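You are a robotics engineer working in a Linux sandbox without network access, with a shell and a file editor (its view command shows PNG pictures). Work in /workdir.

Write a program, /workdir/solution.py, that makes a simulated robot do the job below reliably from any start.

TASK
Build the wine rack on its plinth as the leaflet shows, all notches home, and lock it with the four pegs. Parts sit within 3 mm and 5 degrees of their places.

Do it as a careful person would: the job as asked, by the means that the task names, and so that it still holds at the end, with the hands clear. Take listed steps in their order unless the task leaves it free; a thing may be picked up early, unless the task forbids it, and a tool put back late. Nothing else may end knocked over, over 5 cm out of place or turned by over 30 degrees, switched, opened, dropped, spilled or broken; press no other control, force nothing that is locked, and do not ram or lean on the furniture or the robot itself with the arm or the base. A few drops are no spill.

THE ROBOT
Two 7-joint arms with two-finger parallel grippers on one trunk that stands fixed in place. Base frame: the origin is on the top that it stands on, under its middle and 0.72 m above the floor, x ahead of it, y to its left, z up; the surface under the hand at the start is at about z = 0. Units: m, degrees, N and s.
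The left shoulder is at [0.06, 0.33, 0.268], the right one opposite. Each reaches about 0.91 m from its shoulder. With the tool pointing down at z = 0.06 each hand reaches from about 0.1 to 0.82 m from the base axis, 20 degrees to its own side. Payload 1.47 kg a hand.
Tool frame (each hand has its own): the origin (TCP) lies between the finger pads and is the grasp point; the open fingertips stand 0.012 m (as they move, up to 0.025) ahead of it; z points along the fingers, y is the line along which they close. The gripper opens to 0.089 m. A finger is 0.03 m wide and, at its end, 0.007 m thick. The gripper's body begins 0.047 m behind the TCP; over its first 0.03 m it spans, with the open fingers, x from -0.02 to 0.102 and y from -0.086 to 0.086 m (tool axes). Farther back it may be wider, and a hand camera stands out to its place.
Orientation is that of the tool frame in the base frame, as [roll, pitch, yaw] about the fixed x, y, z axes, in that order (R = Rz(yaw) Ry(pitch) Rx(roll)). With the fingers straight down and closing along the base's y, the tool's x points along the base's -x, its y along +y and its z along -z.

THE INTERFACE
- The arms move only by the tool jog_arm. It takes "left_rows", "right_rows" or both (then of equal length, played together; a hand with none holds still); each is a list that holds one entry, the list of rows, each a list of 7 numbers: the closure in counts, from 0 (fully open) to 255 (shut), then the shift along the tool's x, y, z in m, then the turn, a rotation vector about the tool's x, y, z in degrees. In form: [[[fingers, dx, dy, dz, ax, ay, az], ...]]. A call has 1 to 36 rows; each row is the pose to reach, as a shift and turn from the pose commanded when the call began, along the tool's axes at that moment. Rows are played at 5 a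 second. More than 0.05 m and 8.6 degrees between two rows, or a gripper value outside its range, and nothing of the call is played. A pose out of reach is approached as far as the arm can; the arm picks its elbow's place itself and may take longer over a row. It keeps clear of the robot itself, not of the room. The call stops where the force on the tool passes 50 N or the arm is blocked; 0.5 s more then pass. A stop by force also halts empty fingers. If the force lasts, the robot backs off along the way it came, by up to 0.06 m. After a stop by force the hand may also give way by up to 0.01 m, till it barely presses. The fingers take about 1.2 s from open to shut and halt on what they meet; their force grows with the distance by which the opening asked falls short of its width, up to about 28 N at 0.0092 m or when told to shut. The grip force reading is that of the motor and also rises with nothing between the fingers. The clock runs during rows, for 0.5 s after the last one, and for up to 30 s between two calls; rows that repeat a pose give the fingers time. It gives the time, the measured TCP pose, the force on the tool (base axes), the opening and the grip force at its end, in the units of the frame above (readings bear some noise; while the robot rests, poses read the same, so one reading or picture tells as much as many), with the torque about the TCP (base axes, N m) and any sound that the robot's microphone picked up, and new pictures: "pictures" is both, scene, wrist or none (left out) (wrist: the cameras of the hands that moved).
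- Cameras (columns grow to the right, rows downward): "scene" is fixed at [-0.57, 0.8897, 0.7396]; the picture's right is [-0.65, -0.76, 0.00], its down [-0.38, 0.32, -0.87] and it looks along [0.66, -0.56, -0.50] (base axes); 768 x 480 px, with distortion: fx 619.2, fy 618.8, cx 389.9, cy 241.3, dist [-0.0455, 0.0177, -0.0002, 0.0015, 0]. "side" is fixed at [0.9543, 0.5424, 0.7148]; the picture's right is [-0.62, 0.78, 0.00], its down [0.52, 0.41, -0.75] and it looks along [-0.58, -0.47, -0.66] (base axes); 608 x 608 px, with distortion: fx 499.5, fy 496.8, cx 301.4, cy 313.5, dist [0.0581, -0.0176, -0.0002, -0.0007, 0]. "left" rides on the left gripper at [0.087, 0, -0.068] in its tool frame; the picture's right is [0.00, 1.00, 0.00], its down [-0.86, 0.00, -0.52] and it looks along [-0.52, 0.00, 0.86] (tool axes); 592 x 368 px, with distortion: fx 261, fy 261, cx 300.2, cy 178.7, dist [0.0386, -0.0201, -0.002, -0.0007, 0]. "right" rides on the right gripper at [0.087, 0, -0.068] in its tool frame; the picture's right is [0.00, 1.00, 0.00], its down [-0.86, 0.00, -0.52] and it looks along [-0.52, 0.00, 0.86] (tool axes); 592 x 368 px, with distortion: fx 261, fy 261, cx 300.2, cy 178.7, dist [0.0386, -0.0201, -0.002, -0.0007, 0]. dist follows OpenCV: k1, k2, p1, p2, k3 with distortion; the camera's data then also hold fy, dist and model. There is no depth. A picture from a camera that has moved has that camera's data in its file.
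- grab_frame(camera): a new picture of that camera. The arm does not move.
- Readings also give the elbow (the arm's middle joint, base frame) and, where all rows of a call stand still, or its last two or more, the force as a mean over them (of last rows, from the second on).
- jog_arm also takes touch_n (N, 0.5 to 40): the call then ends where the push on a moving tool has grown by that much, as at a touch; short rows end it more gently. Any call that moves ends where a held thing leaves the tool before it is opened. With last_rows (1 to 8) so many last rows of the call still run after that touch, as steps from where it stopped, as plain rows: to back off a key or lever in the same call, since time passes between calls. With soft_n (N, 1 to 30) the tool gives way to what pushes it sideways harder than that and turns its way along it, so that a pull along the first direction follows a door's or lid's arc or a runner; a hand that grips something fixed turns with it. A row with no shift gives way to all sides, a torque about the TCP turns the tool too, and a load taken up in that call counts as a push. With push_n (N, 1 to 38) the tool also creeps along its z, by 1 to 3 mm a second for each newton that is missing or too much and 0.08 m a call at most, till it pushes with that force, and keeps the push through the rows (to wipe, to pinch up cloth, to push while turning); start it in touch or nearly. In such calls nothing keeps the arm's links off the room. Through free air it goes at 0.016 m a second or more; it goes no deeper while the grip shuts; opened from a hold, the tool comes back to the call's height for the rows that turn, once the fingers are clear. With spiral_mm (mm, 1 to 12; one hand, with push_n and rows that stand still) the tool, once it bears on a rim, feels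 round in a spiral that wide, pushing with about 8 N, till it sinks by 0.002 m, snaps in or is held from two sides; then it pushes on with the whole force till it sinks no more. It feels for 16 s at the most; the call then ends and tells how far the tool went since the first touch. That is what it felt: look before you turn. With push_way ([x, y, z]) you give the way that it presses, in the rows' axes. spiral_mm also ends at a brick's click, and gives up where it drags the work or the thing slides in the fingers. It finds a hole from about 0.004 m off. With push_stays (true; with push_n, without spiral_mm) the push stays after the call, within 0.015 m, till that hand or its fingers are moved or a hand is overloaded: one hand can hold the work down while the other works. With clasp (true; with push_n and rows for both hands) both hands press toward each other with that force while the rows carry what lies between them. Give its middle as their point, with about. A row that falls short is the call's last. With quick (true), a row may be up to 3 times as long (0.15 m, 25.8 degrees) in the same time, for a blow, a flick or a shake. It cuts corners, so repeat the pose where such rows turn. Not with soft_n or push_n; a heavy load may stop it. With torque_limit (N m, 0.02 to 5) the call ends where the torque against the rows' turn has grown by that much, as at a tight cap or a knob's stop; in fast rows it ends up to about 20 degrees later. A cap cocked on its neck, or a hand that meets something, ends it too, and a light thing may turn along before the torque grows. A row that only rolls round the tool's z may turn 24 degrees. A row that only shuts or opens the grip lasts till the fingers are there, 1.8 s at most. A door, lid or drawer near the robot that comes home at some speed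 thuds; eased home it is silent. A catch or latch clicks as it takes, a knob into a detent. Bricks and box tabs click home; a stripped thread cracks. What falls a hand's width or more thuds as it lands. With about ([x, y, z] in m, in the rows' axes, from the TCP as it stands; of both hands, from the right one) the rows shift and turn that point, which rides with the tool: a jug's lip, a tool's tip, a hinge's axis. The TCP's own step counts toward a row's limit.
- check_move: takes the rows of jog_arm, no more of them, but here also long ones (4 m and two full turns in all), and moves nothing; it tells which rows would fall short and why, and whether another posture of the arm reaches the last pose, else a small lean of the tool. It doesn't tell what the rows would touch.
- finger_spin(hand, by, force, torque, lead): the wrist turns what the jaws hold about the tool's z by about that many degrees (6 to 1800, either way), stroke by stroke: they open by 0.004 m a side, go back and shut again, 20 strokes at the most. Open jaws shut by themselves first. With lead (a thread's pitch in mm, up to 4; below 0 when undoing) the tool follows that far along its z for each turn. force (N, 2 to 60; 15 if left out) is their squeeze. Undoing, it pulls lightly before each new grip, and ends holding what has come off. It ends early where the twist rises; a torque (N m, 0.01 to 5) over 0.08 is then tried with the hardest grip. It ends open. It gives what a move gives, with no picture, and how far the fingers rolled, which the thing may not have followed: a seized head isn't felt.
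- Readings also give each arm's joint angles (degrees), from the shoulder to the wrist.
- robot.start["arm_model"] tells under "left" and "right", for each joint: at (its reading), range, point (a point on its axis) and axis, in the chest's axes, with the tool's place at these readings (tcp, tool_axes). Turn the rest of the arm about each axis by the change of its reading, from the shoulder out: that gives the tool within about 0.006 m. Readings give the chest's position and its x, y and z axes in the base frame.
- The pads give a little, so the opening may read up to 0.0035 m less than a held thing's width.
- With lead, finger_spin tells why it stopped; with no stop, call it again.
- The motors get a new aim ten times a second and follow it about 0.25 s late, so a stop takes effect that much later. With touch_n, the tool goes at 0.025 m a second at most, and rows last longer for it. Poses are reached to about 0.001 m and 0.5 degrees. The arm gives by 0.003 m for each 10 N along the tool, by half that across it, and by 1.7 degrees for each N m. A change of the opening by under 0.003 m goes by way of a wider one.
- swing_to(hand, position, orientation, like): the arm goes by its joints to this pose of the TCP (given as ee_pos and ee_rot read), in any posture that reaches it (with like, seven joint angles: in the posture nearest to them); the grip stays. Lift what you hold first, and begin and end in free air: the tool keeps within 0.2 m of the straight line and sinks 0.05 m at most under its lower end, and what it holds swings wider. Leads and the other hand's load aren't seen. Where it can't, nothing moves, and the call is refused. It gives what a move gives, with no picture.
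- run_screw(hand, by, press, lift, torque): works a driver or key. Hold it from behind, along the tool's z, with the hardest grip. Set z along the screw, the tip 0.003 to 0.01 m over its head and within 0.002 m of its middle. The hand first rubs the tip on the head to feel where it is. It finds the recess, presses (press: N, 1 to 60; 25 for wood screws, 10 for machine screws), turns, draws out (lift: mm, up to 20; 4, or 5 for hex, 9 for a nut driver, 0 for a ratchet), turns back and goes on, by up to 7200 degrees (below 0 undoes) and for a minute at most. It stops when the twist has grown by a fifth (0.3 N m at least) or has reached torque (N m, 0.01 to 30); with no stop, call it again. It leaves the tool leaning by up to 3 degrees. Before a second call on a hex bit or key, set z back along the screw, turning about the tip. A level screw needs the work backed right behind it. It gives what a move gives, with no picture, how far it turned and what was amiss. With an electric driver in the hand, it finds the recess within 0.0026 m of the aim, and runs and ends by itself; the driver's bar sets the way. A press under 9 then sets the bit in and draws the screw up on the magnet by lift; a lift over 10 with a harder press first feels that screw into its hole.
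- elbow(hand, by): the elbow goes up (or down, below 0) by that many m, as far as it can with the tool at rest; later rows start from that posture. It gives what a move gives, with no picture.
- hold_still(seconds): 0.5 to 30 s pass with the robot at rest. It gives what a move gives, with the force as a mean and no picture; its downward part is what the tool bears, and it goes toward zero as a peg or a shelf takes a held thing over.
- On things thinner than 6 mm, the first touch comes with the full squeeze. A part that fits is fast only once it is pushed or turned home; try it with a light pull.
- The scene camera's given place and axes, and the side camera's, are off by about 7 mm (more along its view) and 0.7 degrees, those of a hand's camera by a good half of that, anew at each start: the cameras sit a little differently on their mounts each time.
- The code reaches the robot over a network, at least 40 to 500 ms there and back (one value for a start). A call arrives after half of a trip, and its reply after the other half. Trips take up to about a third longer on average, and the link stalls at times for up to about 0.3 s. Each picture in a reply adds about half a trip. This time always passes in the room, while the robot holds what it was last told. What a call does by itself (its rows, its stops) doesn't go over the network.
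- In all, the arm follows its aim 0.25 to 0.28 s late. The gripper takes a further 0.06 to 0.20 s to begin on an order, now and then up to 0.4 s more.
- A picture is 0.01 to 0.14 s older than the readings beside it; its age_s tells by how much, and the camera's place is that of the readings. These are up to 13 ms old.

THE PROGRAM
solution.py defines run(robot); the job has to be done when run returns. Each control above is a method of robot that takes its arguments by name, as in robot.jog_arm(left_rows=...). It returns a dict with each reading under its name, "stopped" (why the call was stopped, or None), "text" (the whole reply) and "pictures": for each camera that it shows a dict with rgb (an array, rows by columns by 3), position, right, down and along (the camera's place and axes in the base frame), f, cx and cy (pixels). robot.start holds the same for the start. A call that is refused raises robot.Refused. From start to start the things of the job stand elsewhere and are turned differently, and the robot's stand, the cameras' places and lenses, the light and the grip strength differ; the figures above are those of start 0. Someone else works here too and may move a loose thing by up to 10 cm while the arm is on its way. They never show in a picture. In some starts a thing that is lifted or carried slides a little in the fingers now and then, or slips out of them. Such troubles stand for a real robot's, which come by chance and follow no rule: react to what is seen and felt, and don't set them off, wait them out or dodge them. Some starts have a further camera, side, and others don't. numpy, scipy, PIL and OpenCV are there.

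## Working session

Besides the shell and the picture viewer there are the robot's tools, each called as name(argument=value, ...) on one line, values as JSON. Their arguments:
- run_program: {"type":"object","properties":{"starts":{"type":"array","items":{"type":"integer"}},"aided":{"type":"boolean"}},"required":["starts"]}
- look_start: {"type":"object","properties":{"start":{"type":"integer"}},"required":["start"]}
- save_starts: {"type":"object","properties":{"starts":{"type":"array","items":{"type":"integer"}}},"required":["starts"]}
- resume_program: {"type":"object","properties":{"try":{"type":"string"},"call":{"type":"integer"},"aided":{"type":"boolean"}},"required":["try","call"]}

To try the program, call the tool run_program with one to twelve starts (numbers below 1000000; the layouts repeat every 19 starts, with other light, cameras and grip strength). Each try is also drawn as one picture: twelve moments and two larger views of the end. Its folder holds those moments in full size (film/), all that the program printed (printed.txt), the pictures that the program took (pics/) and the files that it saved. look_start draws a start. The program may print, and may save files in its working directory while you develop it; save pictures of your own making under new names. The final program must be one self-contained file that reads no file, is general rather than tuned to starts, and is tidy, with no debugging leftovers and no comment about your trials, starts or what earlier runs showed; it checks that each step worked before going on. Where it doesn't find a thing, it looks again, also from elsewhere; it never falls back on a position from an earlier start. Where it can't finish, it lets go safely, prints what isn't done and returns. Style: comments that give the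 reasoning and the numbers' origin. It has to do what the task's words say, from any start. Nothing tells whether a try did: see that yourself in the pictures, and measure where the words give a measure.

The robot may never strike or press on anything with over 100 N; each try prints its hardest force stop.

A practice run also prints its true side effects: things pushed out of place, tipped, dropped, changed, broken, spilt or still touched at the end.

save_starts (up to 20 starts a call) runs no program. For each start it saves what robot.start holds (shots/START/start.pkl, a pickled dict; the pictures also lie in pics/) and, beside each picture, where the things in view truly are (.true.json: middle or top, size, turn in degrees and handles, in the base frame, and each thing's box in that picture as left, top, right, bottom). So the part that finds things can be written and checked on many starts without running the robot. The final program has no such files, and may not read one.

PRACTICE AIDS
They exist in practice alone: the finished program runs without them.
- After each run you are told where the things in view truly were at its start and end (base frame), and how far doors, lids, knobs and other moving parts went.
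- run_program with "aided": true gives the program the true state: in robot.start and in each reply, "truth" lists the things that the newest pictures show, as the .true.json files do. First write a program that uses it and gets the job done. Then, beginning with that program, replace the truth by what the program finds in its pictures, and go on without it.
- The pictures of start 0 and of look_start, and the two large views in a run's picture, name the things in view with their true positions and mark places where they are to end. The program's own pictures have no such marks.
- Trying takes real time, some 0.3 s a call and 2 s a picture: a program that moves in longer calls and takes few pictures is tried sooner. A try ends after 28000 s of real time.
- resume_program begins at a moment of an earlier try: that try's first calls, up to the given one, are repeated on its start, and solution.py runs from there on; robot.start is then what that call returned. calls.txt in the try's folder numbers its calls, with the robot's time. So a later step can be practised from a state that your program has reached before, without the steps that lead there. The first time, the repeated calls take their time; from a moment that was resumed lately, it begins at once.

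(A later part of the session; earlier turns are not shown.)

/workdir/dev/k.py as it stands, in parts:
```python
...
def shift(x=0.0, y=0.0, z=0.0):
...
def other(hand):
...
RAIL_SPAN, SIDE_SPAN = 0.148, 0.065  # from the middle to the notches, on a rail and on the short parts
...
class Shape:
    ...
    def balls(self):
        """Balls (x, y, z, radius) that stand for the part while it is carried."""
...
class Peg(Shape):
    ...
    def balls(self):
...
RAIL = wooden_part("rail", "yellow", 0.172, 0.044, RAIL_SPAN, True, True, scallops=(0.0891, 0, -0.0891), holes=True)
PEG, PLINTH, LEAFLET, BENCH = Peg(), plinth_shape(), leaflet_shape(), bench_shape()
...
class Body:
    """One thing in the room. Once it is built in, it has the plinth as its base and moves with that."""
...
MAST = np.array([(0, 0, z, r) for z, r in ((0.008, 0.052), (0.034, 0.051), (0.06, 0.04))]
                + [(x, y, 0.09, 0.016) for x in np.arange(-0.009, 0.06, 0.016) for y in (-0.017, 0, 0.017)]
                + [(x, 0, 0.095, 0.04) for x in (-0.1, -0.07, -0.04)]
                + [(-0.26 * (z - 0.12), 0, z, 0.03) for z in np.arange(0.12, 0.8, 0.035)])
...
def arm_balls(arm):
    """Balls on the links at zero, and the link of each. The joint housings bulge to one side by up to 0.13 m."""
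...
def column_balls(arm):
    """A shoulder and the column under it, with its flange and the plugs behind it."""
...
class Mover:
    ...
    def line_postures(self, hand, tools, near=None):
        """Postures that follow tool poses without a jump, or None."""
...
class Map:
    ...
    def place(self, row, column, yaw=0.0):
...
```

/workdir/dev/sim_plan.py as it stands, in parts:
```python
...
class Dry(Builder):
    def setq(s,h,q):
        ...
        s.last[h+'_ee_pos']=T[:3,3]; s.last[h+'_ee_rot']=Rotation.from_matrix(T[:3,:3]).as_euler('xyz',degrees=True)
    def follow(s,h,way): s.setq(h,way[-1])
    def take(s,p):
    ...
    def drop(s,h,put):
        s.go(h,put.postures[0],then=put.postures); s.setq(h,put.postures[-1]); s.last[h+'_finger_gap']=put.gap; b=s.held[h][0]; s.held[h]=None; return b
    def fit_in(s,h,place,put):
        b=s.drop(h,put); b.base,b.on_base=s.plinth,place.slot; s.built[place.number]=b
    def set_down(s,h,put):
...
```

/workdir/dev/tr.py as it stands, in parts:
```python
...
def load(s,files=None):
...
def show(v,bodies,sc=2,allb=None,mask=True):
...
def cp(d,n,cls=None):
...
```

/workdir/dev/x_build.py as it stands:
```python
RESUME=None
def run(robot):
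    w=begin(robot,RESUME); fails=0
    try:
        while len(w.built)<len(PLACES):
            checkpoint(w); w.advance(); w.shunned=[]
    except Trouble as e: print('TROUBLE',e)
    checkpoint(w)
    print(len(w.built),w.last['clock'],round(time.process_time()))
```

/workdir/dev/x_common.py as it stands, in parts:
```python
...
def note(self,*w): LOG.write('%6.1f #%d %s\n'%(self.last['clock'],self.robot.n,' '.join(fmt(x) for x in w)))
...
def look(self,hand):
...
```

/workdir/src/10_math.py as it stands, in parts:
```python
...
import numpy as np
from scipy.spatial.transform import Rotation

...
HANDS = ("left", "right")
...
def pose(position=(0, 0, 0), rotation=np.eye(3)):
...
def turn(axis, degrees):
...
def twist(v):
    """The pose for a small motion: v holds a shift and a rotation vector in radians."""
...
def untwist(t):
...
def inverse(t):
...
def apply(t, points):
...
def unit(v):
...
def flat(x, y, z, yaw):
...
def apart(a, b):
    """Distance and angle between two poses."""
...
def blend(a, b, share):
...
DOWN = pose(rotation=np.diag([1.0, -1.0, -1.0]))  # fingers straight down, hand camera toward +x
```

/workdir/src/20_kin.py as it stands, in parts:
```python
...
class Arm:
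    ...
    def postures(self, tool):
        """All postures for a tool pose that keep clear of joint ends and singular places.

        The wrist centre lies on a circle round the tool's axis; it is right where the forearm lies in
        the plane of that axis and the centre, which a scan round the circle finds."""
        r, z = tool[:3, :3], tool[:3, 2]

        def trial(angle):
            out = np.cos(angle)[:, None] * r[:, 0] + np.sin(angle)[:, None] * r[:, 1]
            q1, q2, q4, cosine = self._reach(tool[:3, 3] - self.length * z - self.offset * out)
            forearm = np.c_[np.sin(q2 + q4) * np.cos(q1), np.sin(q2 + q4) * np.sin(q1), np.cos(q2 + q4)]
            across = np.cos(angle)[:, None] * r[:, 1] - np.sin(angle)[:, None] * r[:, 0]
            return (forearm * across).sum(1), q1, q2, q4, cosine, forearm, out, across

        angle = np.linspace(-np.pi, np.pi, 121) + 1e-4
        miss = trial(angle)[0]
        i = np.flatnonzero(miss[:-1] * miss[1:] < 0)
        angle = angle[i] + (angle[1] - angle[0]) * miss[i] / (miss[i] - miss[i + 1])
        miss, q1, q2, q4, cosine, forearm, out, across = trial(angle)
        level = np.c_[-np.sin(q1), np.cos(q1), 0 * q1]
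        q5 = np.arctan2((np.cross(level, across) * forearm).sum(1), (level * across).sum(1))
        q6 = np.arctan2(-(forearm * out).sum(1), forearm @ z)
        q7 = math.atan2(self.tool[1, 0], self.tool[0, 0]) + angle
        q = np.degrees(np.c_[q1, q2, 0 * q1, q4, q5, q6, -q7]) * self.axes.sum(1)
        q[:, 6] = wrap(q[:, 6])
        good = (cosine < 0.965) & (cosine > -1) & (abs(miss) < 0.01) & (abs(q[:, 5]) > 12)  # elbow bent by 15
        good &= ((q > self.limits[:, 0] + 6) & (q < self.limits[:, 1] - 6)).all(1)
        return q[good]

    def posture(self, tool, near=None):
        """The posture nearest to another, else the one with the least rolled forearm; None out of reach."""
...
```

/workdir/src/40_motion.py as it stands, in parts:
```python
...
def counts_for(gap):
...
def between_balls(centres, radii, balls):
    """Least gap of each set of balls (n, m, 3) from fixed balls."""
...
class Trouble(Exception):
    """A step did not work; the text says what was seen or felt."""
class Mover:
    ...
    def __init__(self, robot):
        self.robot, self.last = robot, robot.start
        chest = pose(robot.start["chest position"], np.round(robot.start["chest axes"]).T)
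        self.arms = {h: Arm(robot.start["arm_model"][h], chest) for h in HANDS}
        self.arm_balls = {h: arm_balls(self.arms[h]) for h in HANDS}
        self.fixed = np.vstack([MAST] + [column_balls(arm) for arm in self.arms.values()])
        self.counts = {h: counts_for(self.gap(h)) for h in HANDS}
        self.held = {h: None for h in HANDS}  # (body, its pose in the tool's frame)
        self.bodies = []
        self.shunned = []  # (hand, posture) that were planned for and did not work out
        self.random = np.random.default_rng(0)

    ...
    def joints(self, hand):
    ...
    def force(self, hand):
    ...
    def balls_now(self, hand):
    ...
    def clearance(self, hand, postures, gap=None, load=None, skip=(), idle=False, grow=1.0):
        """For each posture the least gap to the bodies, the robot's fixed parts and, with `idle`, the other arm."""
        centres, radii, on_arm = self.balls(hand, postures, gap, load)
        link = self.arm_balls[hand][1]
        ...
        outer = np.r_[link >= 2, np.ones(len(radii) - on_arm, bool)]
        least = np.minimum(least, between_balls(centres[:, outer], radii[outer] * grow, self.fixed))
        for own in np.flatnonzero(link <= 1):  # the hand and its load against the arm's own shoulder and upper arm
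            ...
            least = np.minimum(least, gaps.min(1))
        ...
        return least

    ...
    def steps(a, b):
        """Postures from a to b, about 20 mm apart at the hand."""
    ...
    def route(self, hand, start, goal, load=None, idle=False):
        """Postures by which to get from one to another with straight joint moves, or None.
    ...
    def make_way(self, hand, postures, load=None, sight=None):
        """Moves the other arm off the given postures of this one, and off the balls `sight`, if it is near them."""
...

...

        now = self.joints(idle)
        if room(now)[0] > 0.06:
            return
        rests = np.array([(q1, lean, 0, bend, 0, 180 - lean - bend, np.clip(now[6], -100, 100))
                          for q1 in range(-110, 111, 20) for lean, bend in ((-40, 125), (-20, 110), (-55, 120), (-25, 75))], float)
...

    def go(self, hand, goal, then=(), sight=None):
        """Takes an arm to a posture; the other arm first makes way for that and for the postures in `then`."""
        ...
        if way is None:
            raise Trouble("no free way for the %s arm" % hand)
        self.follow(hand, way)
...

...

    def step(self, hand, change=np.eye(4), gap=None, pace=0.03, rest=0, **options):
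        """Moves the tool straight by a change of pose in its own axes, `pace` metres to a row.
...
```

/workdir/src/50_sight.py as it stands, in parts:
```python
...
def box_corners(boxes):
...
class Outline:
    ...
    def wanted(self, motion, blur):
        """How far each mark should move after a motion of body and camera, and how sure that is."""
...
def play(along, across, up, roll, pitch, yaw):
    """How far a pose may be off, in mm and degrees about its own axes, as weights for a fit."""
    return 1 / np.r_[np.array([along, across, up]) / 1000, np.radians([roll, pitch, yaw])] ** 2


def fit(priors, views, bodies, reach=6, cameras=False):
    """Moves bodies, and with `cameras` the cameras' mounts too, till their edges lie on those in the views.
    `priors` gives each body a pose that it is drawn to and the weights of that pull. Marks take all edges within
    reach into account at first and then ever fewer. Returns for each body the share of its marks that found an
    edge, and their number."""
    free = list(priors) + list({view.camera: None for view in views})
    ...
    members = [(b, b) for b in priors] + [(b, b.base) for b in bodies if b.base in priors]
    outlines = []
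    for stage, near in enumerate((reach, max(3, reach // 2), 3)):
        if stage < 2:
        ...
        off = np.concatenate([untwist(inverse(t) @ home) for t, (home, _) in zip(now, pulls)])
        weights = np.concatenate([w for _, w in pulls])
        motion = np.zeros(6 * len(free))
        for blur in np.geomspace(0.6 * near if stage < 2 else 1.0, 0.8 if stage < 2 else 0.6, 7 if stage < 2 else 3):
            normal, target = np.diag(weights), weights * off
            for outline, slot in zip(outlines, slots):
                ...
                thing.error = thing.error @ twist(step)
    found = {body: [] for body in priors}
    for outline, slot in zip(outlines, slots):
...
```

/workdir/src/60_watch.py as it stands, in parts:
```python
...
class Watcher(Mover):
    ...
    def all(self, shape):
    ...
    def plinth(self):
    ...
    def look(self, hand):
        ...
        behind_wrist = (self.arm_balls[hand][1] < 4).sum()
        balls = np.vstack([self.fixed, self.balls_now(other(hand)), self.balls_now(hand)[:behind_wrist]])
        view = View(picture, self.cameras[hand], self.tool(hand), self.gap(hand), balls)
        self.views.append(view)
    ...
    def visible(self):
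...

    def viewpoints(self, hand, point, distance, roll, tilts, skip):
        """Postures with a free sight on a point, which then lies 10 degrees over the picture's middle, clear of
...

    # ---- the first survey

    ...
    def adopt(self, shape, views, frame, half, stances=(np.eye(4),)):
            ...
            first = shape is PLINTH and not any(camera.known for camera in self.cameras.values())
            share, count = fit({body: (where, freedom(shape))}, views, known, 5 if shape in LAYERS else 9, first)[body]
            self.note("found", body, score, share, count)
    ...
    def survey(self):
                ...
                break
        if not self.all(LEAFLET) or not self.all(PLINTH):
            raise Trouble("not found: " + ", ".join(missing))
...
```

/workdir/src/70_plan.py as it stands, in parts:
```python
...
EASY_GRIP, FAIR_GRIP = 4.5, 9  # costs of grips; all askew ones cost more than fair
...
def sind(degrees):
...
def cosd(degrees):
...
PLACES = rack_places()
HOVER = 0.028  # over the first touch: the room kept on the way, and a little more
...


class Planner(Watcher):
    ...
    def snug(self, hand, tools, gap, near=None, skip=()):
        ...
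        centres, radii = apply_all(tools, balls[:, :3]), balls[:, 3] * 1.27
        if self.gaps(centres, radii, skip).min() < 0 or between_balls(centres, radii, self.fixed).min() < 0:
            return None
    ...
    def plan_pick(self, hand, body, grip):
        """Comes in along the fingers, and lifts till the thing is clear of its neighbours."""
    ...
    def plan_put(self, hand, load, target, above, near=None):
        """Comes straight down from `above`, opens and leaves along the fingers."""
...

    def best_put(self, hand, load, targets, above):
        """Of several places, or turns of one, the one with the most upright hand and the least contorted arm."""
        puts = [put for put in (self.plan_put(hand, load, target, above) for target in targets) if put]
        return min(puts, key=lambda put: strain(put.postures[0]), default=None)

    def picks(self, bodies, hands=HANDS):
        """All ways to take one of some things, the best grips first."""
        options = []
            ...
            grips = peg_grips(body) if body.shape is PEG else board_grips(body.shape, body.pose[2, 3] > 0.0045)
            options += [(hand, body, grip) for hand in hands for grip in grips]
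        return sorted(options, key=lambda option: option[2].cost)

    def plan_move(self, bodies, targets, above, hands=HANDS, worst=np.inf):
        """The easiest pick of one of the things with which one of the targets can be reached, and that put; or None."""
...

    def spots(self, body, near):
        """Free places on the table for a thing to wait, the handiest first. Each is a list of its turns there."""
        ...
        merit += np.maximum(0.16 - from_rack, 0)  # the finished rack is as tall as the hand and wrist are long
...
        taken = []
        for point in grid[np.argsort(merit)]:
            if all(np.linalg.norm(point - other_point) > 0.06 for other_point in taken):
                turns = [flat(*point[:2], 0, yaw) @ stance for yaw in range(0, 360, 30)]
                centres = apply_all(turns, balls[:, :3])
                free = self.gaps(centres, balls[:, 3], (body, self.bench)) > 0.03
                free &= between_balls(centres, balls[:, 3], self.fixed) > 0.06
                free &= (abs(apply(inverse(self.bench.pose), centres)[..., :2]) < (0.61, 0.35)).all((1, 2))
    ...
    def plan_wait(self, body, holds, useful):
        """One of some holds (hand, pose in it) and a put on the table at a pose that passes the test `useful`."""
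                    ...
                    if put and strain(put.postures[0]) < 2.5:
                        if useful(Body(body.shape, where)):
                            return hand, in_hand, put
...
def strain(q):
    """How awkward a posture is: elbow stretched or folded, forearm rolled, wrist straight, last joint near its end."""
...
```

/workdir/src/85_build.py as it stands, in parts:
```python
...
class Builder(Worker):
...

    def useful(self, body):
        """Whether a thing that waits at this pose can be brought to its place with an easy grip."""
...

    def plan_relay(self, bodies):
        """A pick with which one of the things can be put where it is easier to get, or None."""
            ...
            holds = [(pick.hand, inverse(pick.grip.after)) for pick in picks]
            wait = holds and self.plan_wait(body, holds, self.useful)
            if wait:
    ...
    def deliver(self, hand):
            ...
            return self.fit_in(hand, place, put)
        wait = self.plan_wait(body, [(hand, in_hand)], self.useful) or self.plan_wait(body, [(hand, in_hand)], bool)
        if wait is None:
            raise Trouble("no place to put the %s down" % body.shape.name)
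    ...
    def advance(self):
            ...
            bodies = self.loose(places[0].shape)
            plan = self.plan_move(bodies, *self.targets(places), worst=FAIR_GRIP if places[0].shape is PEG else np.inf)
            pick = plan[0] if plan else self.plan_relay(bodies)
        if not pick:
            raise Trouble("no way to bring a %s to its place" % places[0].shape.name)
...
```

```bash
cd /workdir && cat > /tmp/a.py <<'E'
import sys,re; sys.path.insert(0,'/workdir/dev')
from tr import *
w=cp('011_start4',65); import collections
R=collections.defaultdict(list)
for h,T,d,q0,qo,go,text in pickle.load(open('runs/014_start4/probe.pkl','rb')):
    m=re.search(r'\(row (\d+): ([^;]*);',text)
    if not m: R['ok'].append(0); continue
    i=int(m.group(1)); tools=[shift(*(d*k/36))@T for k in range(0,i+1)]
    Q=w.line_postures(h,tools,q0)
    if Q is None: R['noik '+m.group(2)].append(0); continue
    c,r,n=w.balls(h,Q[-1],0.03); link=w.arm_balls[h][1]; outer=np.r_[link>=2,np.ones(len(r)-n,bool)]
    def gap(B):
        D=np.linalg.norm(c[0][outer][:,None]-B[:,:3],axis=-1)-r[outer][:,None]-B[:,3]; k=np.unravel_index(D.argmin(),D.shape); return round(D.min()*1000),int(np.flatnonzero(outer)[k[0]]),int(k[1])
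    c2,r2,_=w.balls(other(h),qo,go)
    own=np.c_[c[0],r][:n][link<=1]; D=np.linalg.norm(c[0][n:,None]-own[:,:3],axis=-1)-r[n:,None]-own[:,3]
    g={'mast':gap(MAST),'owncol':gap(column_balls(w.arms[h])),'othcol':gap(column_balls(w.arms[other(h)])),'arm':gap(np.c_[c2[0],r2]),'own':(round(D.min()*1000),)}
    k=min(g,key=lambda k:g[k][0]); R[m.group(2)+' / '+k].append((*g[k],int(Q[-1][3])))
for k,v in R.items(): print(k,len(v),sorted(v) if v[0] else '')
print(len(MAST), n)
E
python3 /tmp/a.py
```

```text
the arm would meet the robot's body / mast 40 [(-36, 21, 30, 147), (-35, 21, 28, 154), (-34, 57, 24, 153), (-33, 21, 28, 155), (-33, 21, 29, 146), (-33, 26, 24, 150), (-32, 24, 25, 134), (-32, 27, 23, 154), (-31, 21, 26, 158), (-28, 24, 26, 173), (-27, 27, 24, 155), (-25, 24, 22, 145), (-25, 24, 24, 135), (-25, 89, 14, 152), (-25, 89, 23, 160), (-24, 24, 21, 146), (-24, 55, 23, 163), (-24, 89, 24, 155), (-24, 89, 24, 156), (-24, 91, 22, 160), (-24, 94, 25, 147), (-23, 24, 23, 134), (-23, 24, 25, 136), (-23, 24, 26, 134), (-23, 60, 27, 143), (-23, 89, 25, 132), (-22, 91, 24, 153), (-22, 93, 22, 151), (-21, 26, 25, 144), (-21, 55, 23, 153), (-21, 55, 23, 154), (-21, 55, 24, 149), (-19, 23, 27, 147), (-19, 24, 21, 151), (-18, 91, 24, 152), (-16, 55, 23, 156), (-14, 41, 22, 144), (-14, 47, 21, 169), (-14, 55, 21, 163), (-13, 40, 23, 162)]
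noik the arm would meet the robot's body 18 
noik joint 2, 4 at its end (1 is at the shoulder) 5 
the arm would meet the robot's body / owncol 29 [(-18, 27, 8, 166), (-17, 24, 8, 162), (-17, 24, 8, 166), (-15, 24, 8, 166), (-14, 26, 8, 162), (-14, 89, 8, 160), (-14, 89, 8, 171), (-13, 26, 8, 166), (-13, 55, 8, 169), (-12, 57, 8, 169), (-11, 55, 8, 172), (-11, 57, 8, 170), (-10, 26, 8, 172), (-10, 57, 8, 172), (-10, 91, 8, 173), (-9, 26, 8, 170), (-9, 57, 8, 171), (-9, 60, 8, 174), (-8, 55, 8, 163), (-8, 89, 8, 167), (-7, 64, 8, 158), (-6, 55, 8, 163), (-6, 93, 8, 166), (-5, 24, 8, 172), (-5, 26, 8, 160), (-5, 27, 8, 164), (-4, 89, 8, 170), (-2, 89, 8, 160), (-2, 94, 8, 174)]
ok 51 
the arm would meet the robot's body / own 4 [(-36, 170), (-22, 173), (-13, 167), (-7, 162)]
the arm would meet the robot's body / othcol 2 [(9, 95, 8, 94), (14, 91, 3, 87)]
the arm would meet the other arm / othcol 11 [(-16, 24, 8, 115), (-13, 55, 8, 71), (-12, 89, 8, 84), (-8, 26, 8, 87), (-5, 24, 8, 122), (-2, 24, 8, 124), (1, 55, 8, 83), (1, 60, 8, 84), (2, 24, 8, 110), (2, 95, 8, 95), (8, 60, 8, 76)]
the arm would meet the other arm / arm 10 [(-17, 24, 1, 117), (-16, 26, 1, 99), (-15, 95, 1, 108), (-14, 26, 1, 98), (-13, 24, 1, 117), (-13, 94, 1, 113), (-11, 24, 1, 119), (-11, 95, 1, 104), (-9, 89, 1, 106), (-8, 24, 1, 115)]
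the arm would meet the robot's body / arm 1 [(2, 23, 1, 101)]
41 24
```

```bash
cd /workdir && python3 - <<'E'
def sub(f,a,b):
    s=open(f).read(); assert a in s,(f,a); open(f,'w').write(s.replace(a,b))
def between(f,a,b,new):
    s=open(f).read(); i=s.index(a); j=s.index(b,i) if b else len(s); open(f,'w').write(s[:i]+new+s[j:])
f='src/20_kin.py'
sub(f,"(abs(miss) < 0.01) & (abs(q[:, 5]) > 12)  # elbow bent by 15","(abs(miss) < 0.01) & (abs(q[:, 5]) > 12)  # elbow bent by 15\n        good &= abs(q[:, 4]) < 130  # with the forearm rolled right over, swing_to often finds no way")
f='src/40_motion.py'
sub(f,'''        self.fixed = np.vstack([MAST] + [column_balls(arm) for arm in self.arms.values()])
''','''        # The robot itself stops a hand up to 14 mm short of the other arm's column, but not of its own.
        self.fixed = {h: np.vstack([MAST, column_balls(self.arms[h]), column_balls(self.arms[other(h)]) + (0, 0, 0, 0.012)])
                      for h in HANDS}
''')
sub(f,'radii[outer] * grow, self.fixed))','radii[outer] * grow, self.fixed[hand]))')
between(f,'    def go(self','    def follow(','''    def go(self, hand, goal, then=(), sight=None, yields=True):
        """Takes an arm to a posture. If the other arm `yields`, it makes way for that and the postures in `then`."""
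        load = self.held[hand]
        self.withdraw(hand)
        way = self.route(hand, self.joints(hand), goal, load, idle=not yields)
        if way is not None and yields:
            postures = np.vstack([goal, *then] + [self.steps(a, b)[::2] for a, b in zip(way, way[1:])])
            self.make_way(hand, postures, load, sight)
            room = between_balls(*self.balls(hand, postures, load=load)[:2], self.balls_now(other(hand)))
            if room[:len(then) + 1].min() < 0.015:
                way = None
            elif room.min() < 0.03:
                way = self.route(hand, self.joints(hand), goal, load, idle=True)
        self.shunned.append((hand, goal))  # stays on the list unless the arm gets there
        if way is None:
            raise Trouble("no free way for the %s arm" % hand)
        self.follow(hand, way)
        self.shunned.pop()

    def withdraw(self, hand):
        """A hand that is close to things first leaves them in a straight line: along the fingers, or a load upward."""
        load, tool = self.held[hand], self.tool(hand)
        best, way = self.clearance(hand, self.joints(hand), load=load)[0] + 0.002, None
        directions = [Z, unit(Z - tool[:3, 2])] if load else [-tool[:3, 2], unit(Z - tool[:3, 2]), Z]
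        for distance, direction in itertools.product((0.04, 0.08), directions):
            if best > 0.014:
                break
            postures = self.line_postures(hand, [shift(*(direction * distance * s)) @ tool for s in (0.3, 0.6, 1)], self.joints(hand))
            gaps = [-1] if postures is None else self.clearance(hand, postures, load=load)
            if gaps[-1] > best and min(gaps) > min(best, 0.003) - 0.003:
                best, way = gaps[-1], direction * distance
        if way is not None:
            self.slide(hand, way, pace=0.015)

''')
sub(f,'''        now = self.joints(idle)
        if room(now)[0] > 0.06:
            return
''','''        if room(self.joints(idle))[0] > 0.06:
            return
        self.withdraw(idle)
        now = self.joints(idle)
''')
between(f,'    def step(self',None,'''    def jog(self, hand, changes, **options):
        """Plays changes of the tool's pose (twists from where the call begins). Returns why it ended early, or None."""
        rows = [[self.counts[hand], *v[:3].tolist(), *np.degrees(v[3:]).tolist()] for v in changes]
        self.last = self.robot.jog_arm(**{hand + "_rows": [rows]}, **options)
        return self.last["stopped"] or ("out of reach" if "out of reach" in self.last["text"] else None)

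    def step(self, hand, change=np.eye(4), gap=None, pace=0.03, rest=0, **options):
        """Moves the tool straight by a change of pose in its own axes, `pace` metres to a row."""
        if gap is not None:
            self.counts[hand] = counts_for(gap)
        v = untwist(change)
        count = min(36 - rest, max(1, math.ceil(max(np.linalg.norm(v[:3]) / pace, np.linalg.norm(v[3:]) / math.radians(6)))))
        return self.jog(hand, [v * min(i, count) / count for i in range(1, count + rest + 1)], **options)

    def line(self, hand, target, **options):
        """The same, to a pose. Counting from the measured pose takes out the arm's own lasting error."""
        return self.step(hand, inverse(self.tool(hand)) @ target, **options)

    def slide(self, hand, way, **options):
        """The same, by a shift in the base's axes."""
        return self.line(hand, shift(*way) @ self.tool(hand), **options)

    def creep(self, hand, target, away, distances, **options):
        """Nears a pose in stages, from the direction `away`.

        Each move ends about 0.5 mm off at random, on top of a lasting error. So each stage corrects by ever less
        of what the one before has shown, which comes to the mean of them all."""
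        planned = None
        for number, distance in enumerate(distances, 1):
            start = self.tool(hand) if planned is None else blend(planned, self.tool(hand), 1 / number)
            planned = shift(*(away * distance)) @ target
            stopped = self.step(hand, inverse(start) @ planned, **options)
            if stopped:
                return stopped
        return None
''')

f='src/50_sight.py'
sub(f,'''    return 1 / np.r_[np.array([along, across, up]) / 1000, np.radians([roll, pitch, yaw])] ** 2
''','''    return np.diag(1 / np.r_[np.array([along, across, up]) / 1000, np.radians([roll, pitch, yaw])] ** 2)


def about(weights, relation):
    """Weights that were meant in another frame, for a body that has the pose `relation` in that frame."""
    r = relation[:3, :3]
    change = np.block([[r, np.cross(np.eye(3), relation[:3, 3]) @ r], [0 * r, r]])
    return change.T @ weights @ change
''')
sub(f,'''        weights = np.concatenate([w for _, w in pulls])
''','')
sub(f,'normal, target = np.diag(weights), weights * off','normal, target = weights.copy(), weights @ off')
sub(f,'''    outlines = []
    for stage''','''    weights, outlines = block_diag(*[w for _, w in pulls]), []
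    for stage''')
sub('src/10_math.py','from scipy.spatial','from scipy.linalg import block_diag\nfrom scipy.spatial')
between(f,'    found = {body: [] for body in priors}',None,'''    found = {body: [np.zeros((0, 4))] for body in priors}
    for outline, slot in zip(outlines, slots):
        found[outline.leader].append(np.c_[outline.wanted(motion[slot], 0.7)[1], unit(outline.rows[:, :3]) ** 2])
    found = {body: np.vstack(marks) for body, marks in found.items()}
    return {body: Match(m[:, 0].sum() / max(len(m), 1), len(m), ((m[:, 0] @ m[:, 1:] + 0.5) / (m[:, 1:].sum(0) + 1)).min())
            for body, m in found.items()}
''')
sub(f,'def fit(priors','''# The share of a body's marks that found an edge, their number, and the share among those that fix its least sure axis.
Match = collections.namedtuple("Match", "share count weakest")


def fit(priors''')
sub(f,'''Returns for each body the share of its marks that found an
    edge, and their number."""''','''Returns a Match for each body."""''')

f='src/60_watch.py'
sub(f,'share, count = fit(','share, count, _ = fit(')
sub(f,'''        balls = np.vstack([self.fixed, self.balls_now(other(hand)), self.balls_now(hand)[:behind_wrist]])
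''','''        centres, radii, _ = self.balls(other(hand), self.joints(other(hand)))
        balls = np.vstack([self.fixed[hand], np.c_[centres[0], radii], self.balls_now(hand)[:behind_wrist]])
''')
between(f,'    def viewpoints(','    # ---- the first survey','''    def viewpoints(self, hand, points, sights, skip):
        """Postures with a free sight on some points, whose middle then lies 10 degrees over the picture's, clear of
        the fingers. A sight is the heading and the tilt of the view, a turn of the picture, and a distance."""
        mount, middle = self.cameras[hand].mount, np.mean(points, 0)
        lean = math.degrees(math.asin(-mount[0, 2])) - 10
        for heading, tilt, roll, distance in sights:
            slant = turn(Z, heading) @ turn(Y, -tilt) @ turn(Z, roll)
            tool = slant @ DOWN @ turn(Y, lean)
            eye = middle + distance * slant[:3, 2]
            tool[:3, 3] = eye - tool[:3, :3] @ mount[:3, 3]
            q = self.arms[hand].posture(tool)
            if q is None or abs(q[4]) > 100 or self.clearance(hand, q, load=self.held[hand])[0] < 0.025:
                continue
            lines = np.linspace(eye, points, 16)[:-2].reshape(-1, 3)
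            gaps = [body.distance(lines).min() for body in self.bodies if body.shape.colour and body not in skip]
            if min(*gaps, between_balls(lines[None], np.zeros(len(lines)), self.fixed[hand])[0]) > 0.008:
                yield q, eye

    def look_at(self, point, distance, roll=0, tilts=(0, 20, 35, 50), hands=None, skip=()):
        """A view of a point from about that far, by the nearer hand if it can; None if there is no way."""
        for hand in hands or sorted(HANDS, key=lambda h: np.linalg.norm(point - self.arms[h].shoulder)):
            outward = math.degrees(math.atan2(*(point - self.arms[hand].shoulder)[1::-1]))
            sights = [(outward + bearing, tilt, roll + more - bearing, distance) for tilt in tilts
                      for bearing in ((0, 50, -50, 100, -100) if tilt else (0,)) for more in (0, 40, -40, 80, -80, 180)]
            for q, eye in itertools.islice(self.viewpoints(hand, point[None], sights, skip), 3):
                with contextlib.suppress(Trouble):
                    self.go(hand, q, sight=np.c_[np.linspace(eye, point, 5)[:4], np.linspace(0.05, 0.4 * distance, 4)])
                    return self.look(hand)
        return None

    def stand_by(self, hand, points, normal, postures):
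        """Has the other hand watch some points along a normal while this one goes through some postures.

        A hand's own camera looks along what it holds and can't tell a slide from a tilt; from the side, both show.
        Returns whether there was a place to watch from."""
        watcher, heading = other(hand), math.degrees(math.atan2(normal[1], normal[0]))
        centres, radii, on_arm = self.balls(hand, postures, load=self.held[hand])
        swept = np.c_[centres.reshape(-1, 3), np.tile(radii, len(centres))]
        arm = np.c_[centres[0], radii][:on_arm]
        options = sorted(itertools.product((0, 22, -22, 40, -40, 55, -55), (62, 50, 74, 38), (0, 90, -90, 180), (0.27, 0.35, 0.46, 0.6)),
                         key=lambda o: (o[0] / 35) ** 2 + ((o[1] - 62) / 22) ** 2 + abs(o[2]) / 400 + o[3] / 0.1)
        sights = [(heading + side + o[0], *o[1:]) for o in options for side in (0, 180)]
        tries = 0
        for q, eye in self.viewpoints(watcher, points, sights, [self.held[hand][0]] + [b for b in self.bodies if b.base]):
            lines = np.linspace(eye, points, 12).reshape(1, -1, 3)
            if between_balls(*self.balls(watcher, q)[:2], swept)[0] > 0.04 and between_balls(lines, np.zeros(lines.shape[1]), arm)[0] > 0.01:
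                with contextlib.suppress(Trouble):
                    self.go(watcher, q, yields=False)
                    return True
                tries += 1
                if tries > 3:
                    break
        return False

''')
sub(f,"if not self.all(LEAFLET) or not self.all(PLINTH):","if not self.all(LEAFLET) or not self.all(PLINTH):")

f='src/70_plan.py'
sub(f,'between_balls(centres, radii, self.fixed).min()','between_balls(centres, radii, self.fixed[hand]).min()')
sub(f,'free &= between_balls(centres, balls[:, 3], self.fixed) > 0.06','free &= between_balls(centres, balls[:, 3], self.fixed["left"]) > 0.06')
between(f,'    def best_put(','    def picks(','''    def best_put(self, hand, load, targets, above):
        """Of several places, or turns of one, the one with the least contorted arm."""
        options = [(self.arms[hand].posture(shift(z=above) @ target @ inverse(load[1])), target) for target in targets]
        options = sorted((option for option in options if option[0] is not None), key=lambda option: strain(option[0]))
        return next(filter(None, (self.plan_put(hand, load, target, above) for _, target in options)), None)

''')
between(f,'    def plan_move(','    def spots(','''    def plan_move(self, bodies, targets, above, worst=np.inf):
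        """The easiest pick of one of the things with which one of the targets can be reached, or None."""
        puts, found = {}, []
        for hand, body, grip in self.picks(bodies):
            if grip.cost > worst or len(found) > 7:
                break
            key = hand, grip.after.round(4).tobytes()
            pick = puts.get(key, True) and self.plan_pick(hand, body, grip)
            if pick and key not in puts:
                puts[key] = self.best_put(hand, (body, inverse(grip.after)), targets, above)
            if pick and puts[key]:
                found.append((grip.cost + strain(pick.approach[-1]) + strain(puts[key].postures[0]), pick))
                worst = min(worst, found[-1][0] - 0.5)
        return min(found, key=lambda item: item[0])[1] if found else None

''')
sub(f,'''    def picks(self, bodies, hands=HANDS):''','''    def picks(self, bodies):''')
sub(f,'for hand in hands for grip in grips]','for hand in HANDS for grip in grips]')
sub(f,'if useful(Body(body.shape, where)):','if useful(where):')
sub(f,'''        balls, stance = body.shape.balls, PEG_LYING if body.shape is PEG else np.eye(4)
''','''        balls = body.shape.balls
''')
sub(f,'flat(*point[:2], 0, yaw) @ stance for','flat(*point[:2], 0, yaw) @ stance(body.shape) for')
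sub(f,'''PEG_LYING = shift(z=0.0089) @ turn(Y, 82.5)  # on the rim of its head and on its tip
''','''

def stance(shape):
    """How a thing rests on the table: a part stands, a peg lies on the rim of its head and on its tip."""
    return shift(z=0.0089) @ turn(Y, 82.5) if shape is PEG else np.eye(4)
''')
f='src/85_build.py'
between(f,'    def useful(','    def plan_relay(','''    def test_of_spots(self, shape):
        """A test of whether a thing that waits at some pose can be brought from there to its place."""
        places = [p for p in PLACES if p.shape is shape and p.number not in self.built]
        targets = self.targets([p for p in places if p.layer == places[0].layer])
        room = self.finished if shape is PEG else contextlib.nullcontext
        body, grips = Body(shape, stance(shape)), []
        with room():
            for hand, _, grip in self.picks([body]):
                if grip.cost > FAIR_GRIP or len(grips) > 9:
                    break
                if all(h != hand or apart(g.after, grip.after)[1] > 5 for h, g in grips):
                    grips += [(hand, grip)] * bool(self.best_put(hand, (body, inverse(grip.after)), *targets))

        def useful(where):
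            body.pose = where
            with room():
                return any(self.plan_pick(hand, body, grip) for hand, grip in grips)
        return useful

''')
sub(f,'self.plan_wait(body, holds, self.useful)','self.plan_wait(body, holds, self.test_of_spots(body.shape))')
sub(f,'''        wait = self.plan_wait(body, [(hand, in_hand)], self.useful) or self.plan_wait(body, [(hand, in_hand)], bool)
''','''        wait = self.plan_wait(body, [(hand, in_hand)], self.test_of_spots(body.shape))
        wait = wait or self.plan_wait(body, [(hand, in_hand)], lambda where: True)
''')
sub(f,'''            plan = self.plan_move(bodies, *self.targets(places), worst=FAIR_GRIP if places[0].shape is PEG else np.inf)
            pick = plan[0] if plan else self.plan_relay(bodies)
''','''            pick = self.plan_move(bodies, *self.targets(places), FAIR_GRIP if places[0].shape is PEG else np.inf)
            pick = pick or self.plan_relay(bodies)
''')
sub('dev/sim_plan.py','''        b=s.drop(h,put); b.base''','''        s.go(h,put.postures[0],then=put.postures); b=s.held[h][0]; e=(b.shape.high[0]-0.02)*(b.shape is not PEG)
        ok=s.stand_by(h,apply(put.target,[(-e,0,place.entry+0.02),(e,0,place.entry+0.02)]),s.tool(h)[:3,1],put.postures)
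        if ok:
            eye=apply(s.tool(other(h))@s.cameras[other(h)].mount,np.zeros(3)); d=eye-put.target[:3,3]; s.out[-1]+='/%.0f,%.0f'%(np.linalg.norm(d)*100,math.degrees(math.acos(abs(unit(d)@s.tool(h)[:3,1]))))
        else: s.out[-1]+='/BLIND'
        b=s.drop(h,put); b.base''')
sub('dev/sim_plan.py','''    def follow(s''','''    def slide(s,h,way,**k): s.setq(h,s.arms[h].posture(shift(*way)@s.tool(h),s.joints(h)))
    def follow(s''')
sub('dev/sim_plan.py',"fails=0\n    for h","fails=0\n    for h in HANDS: w.cameras[h]=cp('011_start3',51).cameras[h]\n    for h")
sub('dev/sim_plan.py',"s.go(h,put.postures[0],then=put.postures); s.setq(h,put.postures[-1])","(abs(s.joints(h)-put.postures[0]).max()<1 or s.go(h,put.postures[0],then=put.postures)); s.setq(h,put.postures[-1])")
E
cat > src/80_work.py <<'E'


# ---------------------------------------------------------------- taking and putting

RESTING = play(10, 10, 0.5, 0.5, 0.5, 5)  # in the base's axes: a thing whose height and lean are known, seen once more
IN_PADS = play(4, 0.3, 4, 0.4, 3, 0.4)  # in the tool's axes: a thing may slide and turn between the pads, no more
SHIFTED = play(1, 1, 0.4, 0.1, 0.1, 0.3)  # the plinth, which is loose
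SEATED = play(0.4, 0.4, 0.3, 0.4, 0.1, 0.2)  # what the play in the notches allows
HOME = 0.002  # a part counts as home within this; on a notch's edge it stands 10 mm higher


def spread(shape, a, b):
    """How far the ends of a thing are apart between two of its poses."""
    corners = box_corners(shape.bounds[None])[0] * ((0, 0, 1) if shape is PEG else (1, 0, 1))
    return np.linalg.norm(apply(a, corners) - apply(b, corners), axis=1).max()


class Worker(Planner):
    """Takes things and puts them down or into the rack, checking each step."""

    def __init__(self, robot):
        super().__init__(robot)
        self.built = {}  # number of a place: the body in it

    def measure(self, body, views, weights, reach=6):
        """Fits a body to fresh views. If they don't show it near where it should be, it is left as it was."""
        before = body.pose
        match = fit({body: (before, weights)}, views, self.visible(), reach)[body]
        self.note("  measure", body.shape.name, *match, inverse(before) @ body.pose)
        if match.share < 0.42 or match.count < 15:
            body.pose = before
        return match.share >= 0.42 and match.count >= 15

    def take(self, pick):
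        hand, body, grip = pick[:3]
        self.note("take", hand, body, grip.cost, grip.before, grip.gap)
        self.withdraw(hand)
        if abs(self.gap(hand) - grip.gap) > 0.002:
            self.step(hand, gap=grip.gap)
        self.go(hand, pick.approach[0], then=[*pick.approach, *pick.lift])
        self.views = []
        for distances, options in (((0.05,), {"pace": 0.015}), ((0.018, 0), {"pace": 0.005, "touch_n": 5})):
            self.look(hand)
            if not self.measure(body, self.views, about(RESTING, pose(rotation=body.pose[:3, :3])), 9):
                raise Trouble("the %s is not where it was" % body)
            at = body.pose @ grip.before
            stopped = self.creep(hand, at, -at[:3, 2], distances, **options)
        miss = untwist(inverse(at) @ self.tool(hand))
        self.note("  down", stopped, twist(miss), self.force(hand))
        if np.linalg.norm(miss[:3]) > 0.003:
            self.shunned.append((hand, pick.approach[0]))
            raise Trouble("the fingers did not get to the %s: %s" % (body, stopped))
        self.step(hand, gap=0, rest=1)
        miss = untwist(inverse(at) @ self.tool(hand))
        self.note("  shut", self.gap(hand), self.last[hand + "_grip_force"], twist(miss), self.force(hand))
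        # The pads bring the thing into their middle plane; within that plane it stays where it was.
        self.held[hand] = body, inverse(grip.after @ twist(miss * (1, 0, 1, 0, 1, 0)))
        stopped = self.slide(hand, pick.rise, pace=0.015)
        self.note("  lift", stopped, self.gap(hand), self.force(hand))
        self.views = []
        if self.gap(hand) < 0.004:
            raise Trouble("the %s hand is empty" % hand)

    def align(self, hand, place, slot, watched):
        """Measures the held thing and its seat in the same pictures, so that the cameras' errors drop out."""
        body, in_hand = self.held[hand]
        views = [self.look(other(hand))] if watched else []
        views.append(self.look(hand))
        if not self.measure(self.plinth, views, SHIFTED):
            raise Trouble("the rack is not where it was")
        weights = about(IN_PADS, in_hand)
        self.measure(body, views[:1], weights, 12)
        if not self.measure(body, views, weights, 5):
            raise Trouble("the %s is not seen in the hand" % body.shape.name)
        self.held[hand] = body, inverse(views[-1].tool) @ body.pose
        self.note("  in hand", in_hand, self.held[hand][1])
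        return self.seat(place, slot, views)

    def seat(self, place, slot, views):
        """Where a thing has to go: the plinth's groove, the notches of the two parts under it, or a bar's hole."""
        seat = self.plinth.pose @ slot
        offsets = []
        for number in [p.number for p in PLACES if p.layer == place.layer - 1]:
            part = self.built[number]
            planned = part.pose
            span = RAIL_SPAN if part.shape is RAIL else SIDE_SPAN
            notch = min(((s * span, 0, part.shape.high[2]) for s in (-1, 1)), key=lambda n: np.linalg.norm(apply(planned, n) - seat[:3, 3]))
            if place.shape is not PEG or np.linalg.norm(apply(planned, notch) - seat[:3, 3]) < 0.03:
                self.measure(part, views, SEATED, 4)
                offsets.append([apply(inverse(seat) @ where, notch) for where in (planned, part.pose)])
                part.pose = planned
        if not offsets:
            return seat
        planned, found = np.moveaxis(offsets, 1, 0)
        yaw = math.degrees(np.ptp(planned[:, 0]) and np.diff(found[:, 1])[0] / np.diff(planned[:, 0])[0])
        return seat @ flat(*(found - planned).mean(0), yaw)

    def release(self, hand, gap):
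        body, in_hand = self.held[hand]
        body.pose = self.tool(hand) @ in_hand
        self.step(hand, gap=gap, rest=1)
        self.held[hand] = None
        self.step(hand, shift(z=-0.06), pace=0.015)
        self.views = []

    def height(self, hand, seat):
        return (self.tool(hand) @ self.held[hand][1])[2, 3] - seat[2, 3]

    def log(self, tag, hand, seat, *more):
        self.note("  " + tag, inverse(seat) @ self.tool(hand) @ self.held[hand][1], self.force(hand), np.array(self.last[hand + "_ft_torque"]), *more)

    def sink(self, hand, seat):
        """Lowers what the hand holds till it bears on something. Returns whether it is then home."""
        way = self.tool(hand)[:3, :3].T @ Z * -(self.height(hand, seat) + 0.005)
        stopped = self.step(hand, pose(way), pace=0.002, touch_n=7)
        self.log("sink", hand, seat, bool(stopped))
        return self.height(hand, seat) < HOME

    def wiggle(self, hand, seat, radius):
        """Pushes down lightly and moves the thing about in a small loop, till the notches' lead-ins take it."""
        to_tool = inverse(self.tool(hand))
        centre = shift(z=self.height(hand, seat)) @ seat @ inverse(self.held[hand][1])
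        loop = [shift(radius * cosd(a), radius * sind(a)) for a in range(0, 361, 45)] + [np.eye(4)] * 3
        stopped = self.jog(hand, [untwist(to_tool @ move @ centre) for move in loop], push_n=4, push_way=(-to_tool[:3, 2]).tolist())
        self.log("wiggle", hand, seat, stopped)

    def insert(self, hand, place, seat):
        self.creep(hand, seat @ inverse(self.held[hand][1]), Z, place.entry - place.release + np.array([0.014, 0.007, 0.002]), pace=0.006)
        self.log("creep", hand, seat)
        for radius in (0.001, 0.0018):
            if self.sink(hand, seat):
                return True
            self.wiggle(hand, seat, radius)
        return self.sink(hand, seat)

    def fit_in(self, hand, place, put):
        body = self.held[hand][0]
        slot = inverse(self.plinth.pose) @ put.target
        self.note("fit", hand, place.shape.name, slot, put.postures[0])
        self.go(hand, put.postures[0], then=put.postures)
        end = 0 if body.shape is PEG else body.shape.high[0] - 0.02
        points = apply(put.target, [(x, 0, place.entry + 0.02 if end else -0.01) for x in (-end, end)])
        watched = self.stand_by(hand, points, self.tool(hand)[:3, 1], put.postures)
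        self.note("  watched", watched, self.joints(other(hand)))
        for _ in range(3):
            seat = self.align(hand, place, slot, watched)
            if self.insert(hand, place, seat):
                break
            self.slide(hand, (place.entry - place.release + HOVER - self.height(hand, seat)) * Z, pace=0.008)
        else:
            raise Trouble("the %s does not go in" % body.shape.name)
        self.release(hand, put.gap)
        body.base, body.on_base = self.plinth, shift(z=-place.release) @ slot
        self.built[place.number] = body
        views = [self.look(h) for h in HANDS if watched or h == hand]
        self.measure(self.plinth, views, SHIFTED)
        planned = body.pose
        self.measure(body, views, play(2, 2, 8, 2, 3, 1), 12)
        body.pose = planned

    def set_down(self, hand, put):
        body = self.held[hand][0]
        self.note("set down", hand, body.shape.name, put.target)
        self.go(hand, put.postures[0], then=put.postures)
        at = put.target @ inverse(self.held[hand][1])
        self.creep(hand, at, Z, (0.02,), pace=0.015)
        stopped = self.creep(hand, at, Z, (-0.002,), pace=0.003, touch_n=3)
        self.log("down", hand, put.target, stopped)
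        self.release(hand, put.gap)
        body.pose = shift(z=-0.002) @ put.target
        if not self.measure(body, [self.look(hand)], about(RESTING, pose(rotation=body.pose[:3, :3])), 12):
            raise Trouble("the %s is not where it was put" % body)
E
sed -i '/self.built = {}  # number of a place/d' src/85_build.py
dev/build.sh dev/x_common.py dev/x_build.py; export OMP_NUM_THREADS=1; (timeout 560 python3 dev/sim_plan.py 0 2 4 6 8 10 12 14 16 18 > /tmp/o1 2>&1 & timeout 560 python3 dev/sim_plan.py 1 3 5 7 9 11 13 15 17 > /tmp/o2 2>&1; wait); cat /tmp/o1 /tmp/o2 | sed 's/no free way for the/NW/g'
```

```text
0 18 62s Ur2/28,33 Ul2/29,44 Rl2/29,35 {9s} Rr2/29,35 Pr1/29,35 Pr1/29,35 Rl2/29,35 Rl2/29,35 Pr1/29,35 Pr1/29,35 Rr2 [NW right arm]/29,35 Rr3/29,35 Br1/30,46 Br1/29,35 gl0/30,38 gl0/30,38 gr0 [NW right arm]/30,38 gr4/30,37
2 18 46s gr5>(0.26,-0.00) Ur2/28,33 Ur9/29,44 Rr2/29,35 Rr2/29,35 Pr1/29,35 Pr1/30,46 Rr2/29,35 Rr2/29,35 Pr1/29,35 Pr1/30,46 Rr2/29,35 Rr2/29,35 Br1/29,35 Br2/29,41 gr0/30,38 gr0/38,36 gl0/30,38 gr2/30,38
4 18 41s Ur2/28,33 Ul5/28,33 Rl2/29,35 Rr2/29,35 Pr1/29,35 Pr1/30,50 Rl2/29,35 Rl2/29,35 Pr1/29,35 Pr1/29,35 Rr2/29,35 Rr2/29,35 Bl2/29,35 Br3/29,35 gl0/30,38 gl0/30,38 gr0/30,38 gr2/30,38
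6 18 70s gl11>(0.38,0.38) gl26>(0.35,0.56) gl13>(0.38,0.30) Ul2/28,22 Ul6/28,39 Rr2/29,35 Rr2/29,35 Pl1/28,24 {14s} Pl1/29,41 Rr2/29,35 Rr2/29,35 Pl1/29,35 Pl1/29,41 Rr2/29,35 Rr3/29,35 Bl1/29,35 Bl3/30,46 gl1/30,38 gl1/30,43 gl1/30,38 gl0/39,47
8 18 64s gl4>(0.29,0.04) gl9>(0.24,0.06) Ul2/28,33 Ul8/28,33 Rl2/28,24 {10s} Rr2/29,41 Pl1/29,35 Pl1/29,35 Rr2/30,46 Rr2/29,35 Pl1/29,35 Pl1/29,35 Rr2/29,35 Rr4/29,35 {10s} Bl1/29,35 Bl1/29,35 gr0 [NW right arm]/30,38 gr1/30,38 gr1/30,38 gl1/31,49
10 1 215s Ur2/28,22 [no way to bring a runner to its place] {33s} [no way to bring a runner to its place] {31s} [no way to bring a runner to its place] {34s} [no way to bring a runner to its place] {35s} [no way to bring a runner to its place] {36s} [no way to bring a runner to its place] {38s}
1 12 75s gl2>(0.28,0.54) Ul2/28,30 {8s} Ul2/28,33 Rl2/29,35 Rr2/29,35 Pl1/30,46 Pl1/29,35 Rr2/29,35 Rr2/29,35 Pl1/29,35 Pl1/30,46 Rr2/29,35 Rr6/38,59 [NW left arm] [NW left arm] [NW left arm] [NW left arm] [NW left arm] [NW left arm]
3 18 39s Ul2/28,33 Ur2/28,39 Rl2/29,35 Rl2/29,35 Pl1/29,35 Pr1/30,46 Rl2/29,35 Rl2/29,35 Pl1/29,35 Pl1/29,35 Rl2/29,35 Rl2/29,35 Bl1/30,46 Bl1/29,35 gr0/30,38 gl1/30,38 gr0/30,38 gl2/31,59
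5 18 57s Ul2/29,57 Ur4/28,33 Rl2/29,41 Rl2/29,35 Pr1/29,35 Pl1/30,46 Rl2/29,35 Rl2/29,35 Pl1/30,46 Pl1/29,35 Rl2/30,46 Rl2/29,35 Bl1/29,35 Bl2/29,35 gl1/30,38 gr4/40,73 gl4/30,38 gl22/30,77
7 18 43s gl10>(0.24,0.06) gl11>(0.24,0.14) Ul2/29,44 Ul5/28,33 Rl2/29,41 Rr2/29,41 Pl1/29,35 Pl1/29,35 Rr2/29,35 Rr2/29,35 Pl1/29,35 Pl1/29,35 Rr2/29,35 Rr3/30,46 Bl1/29,35 Bl1/29,35 gr0/30,38 gl0/30,38 gr0/30,38 gr5/30,39
9 18 72s gl11>(0.55,-0.01) Ul2/28,33 Ul6/37,64 Rl2/30,46 Rr2/29,35 Pl1/30,58 Pl1/29,35 Rr2/29,41 Rr2/29,41 Pl1/29,41 Pl1/29,35 Rr4/BLIND {12s} Rr8/30,46 Bl1/29,35 Bl5/29,35 gl0/30,38 gl0/30,38 gl0/30,38 gl1 {8s}>(0.55,-0.01) gr0/30,38
11 18 37s gl23>(0.55,-0.01) Ul2/28,22 Ul2/29,44 Rl2/29,35 Rr2/29,35 Pl1/29,35 Pl1/30,46 Rr2/29,35 Rr2/29,35 Pl1/29,35 Pl1/30,46 Rr2/29,35 Rr15/29,35 Bl1/29,35 Bl5/29,41 gr0/30,38 gr0/30,38 gl4/30,43 gl7/30,39
13 17 63s gr1>(0.12,0.07) Ul2/28,33 Ul4/29,55 Rl2/30,46 Rl2/30,46 Pr1/29,35 Pl1/29,35 Rl2/29,35 Rl2/30,46 Pl1/29,35 Pl4/29,35 Rl2/29,35 Rl2/30,46 Bl2/29,35 Bl2/29,35 gr0/30,38 gl0/30,39 gr1/40,66 [NW right arm] [NW right arm] [NW right arm] [NW right arm] [NW right arm] [NW right arm]
```

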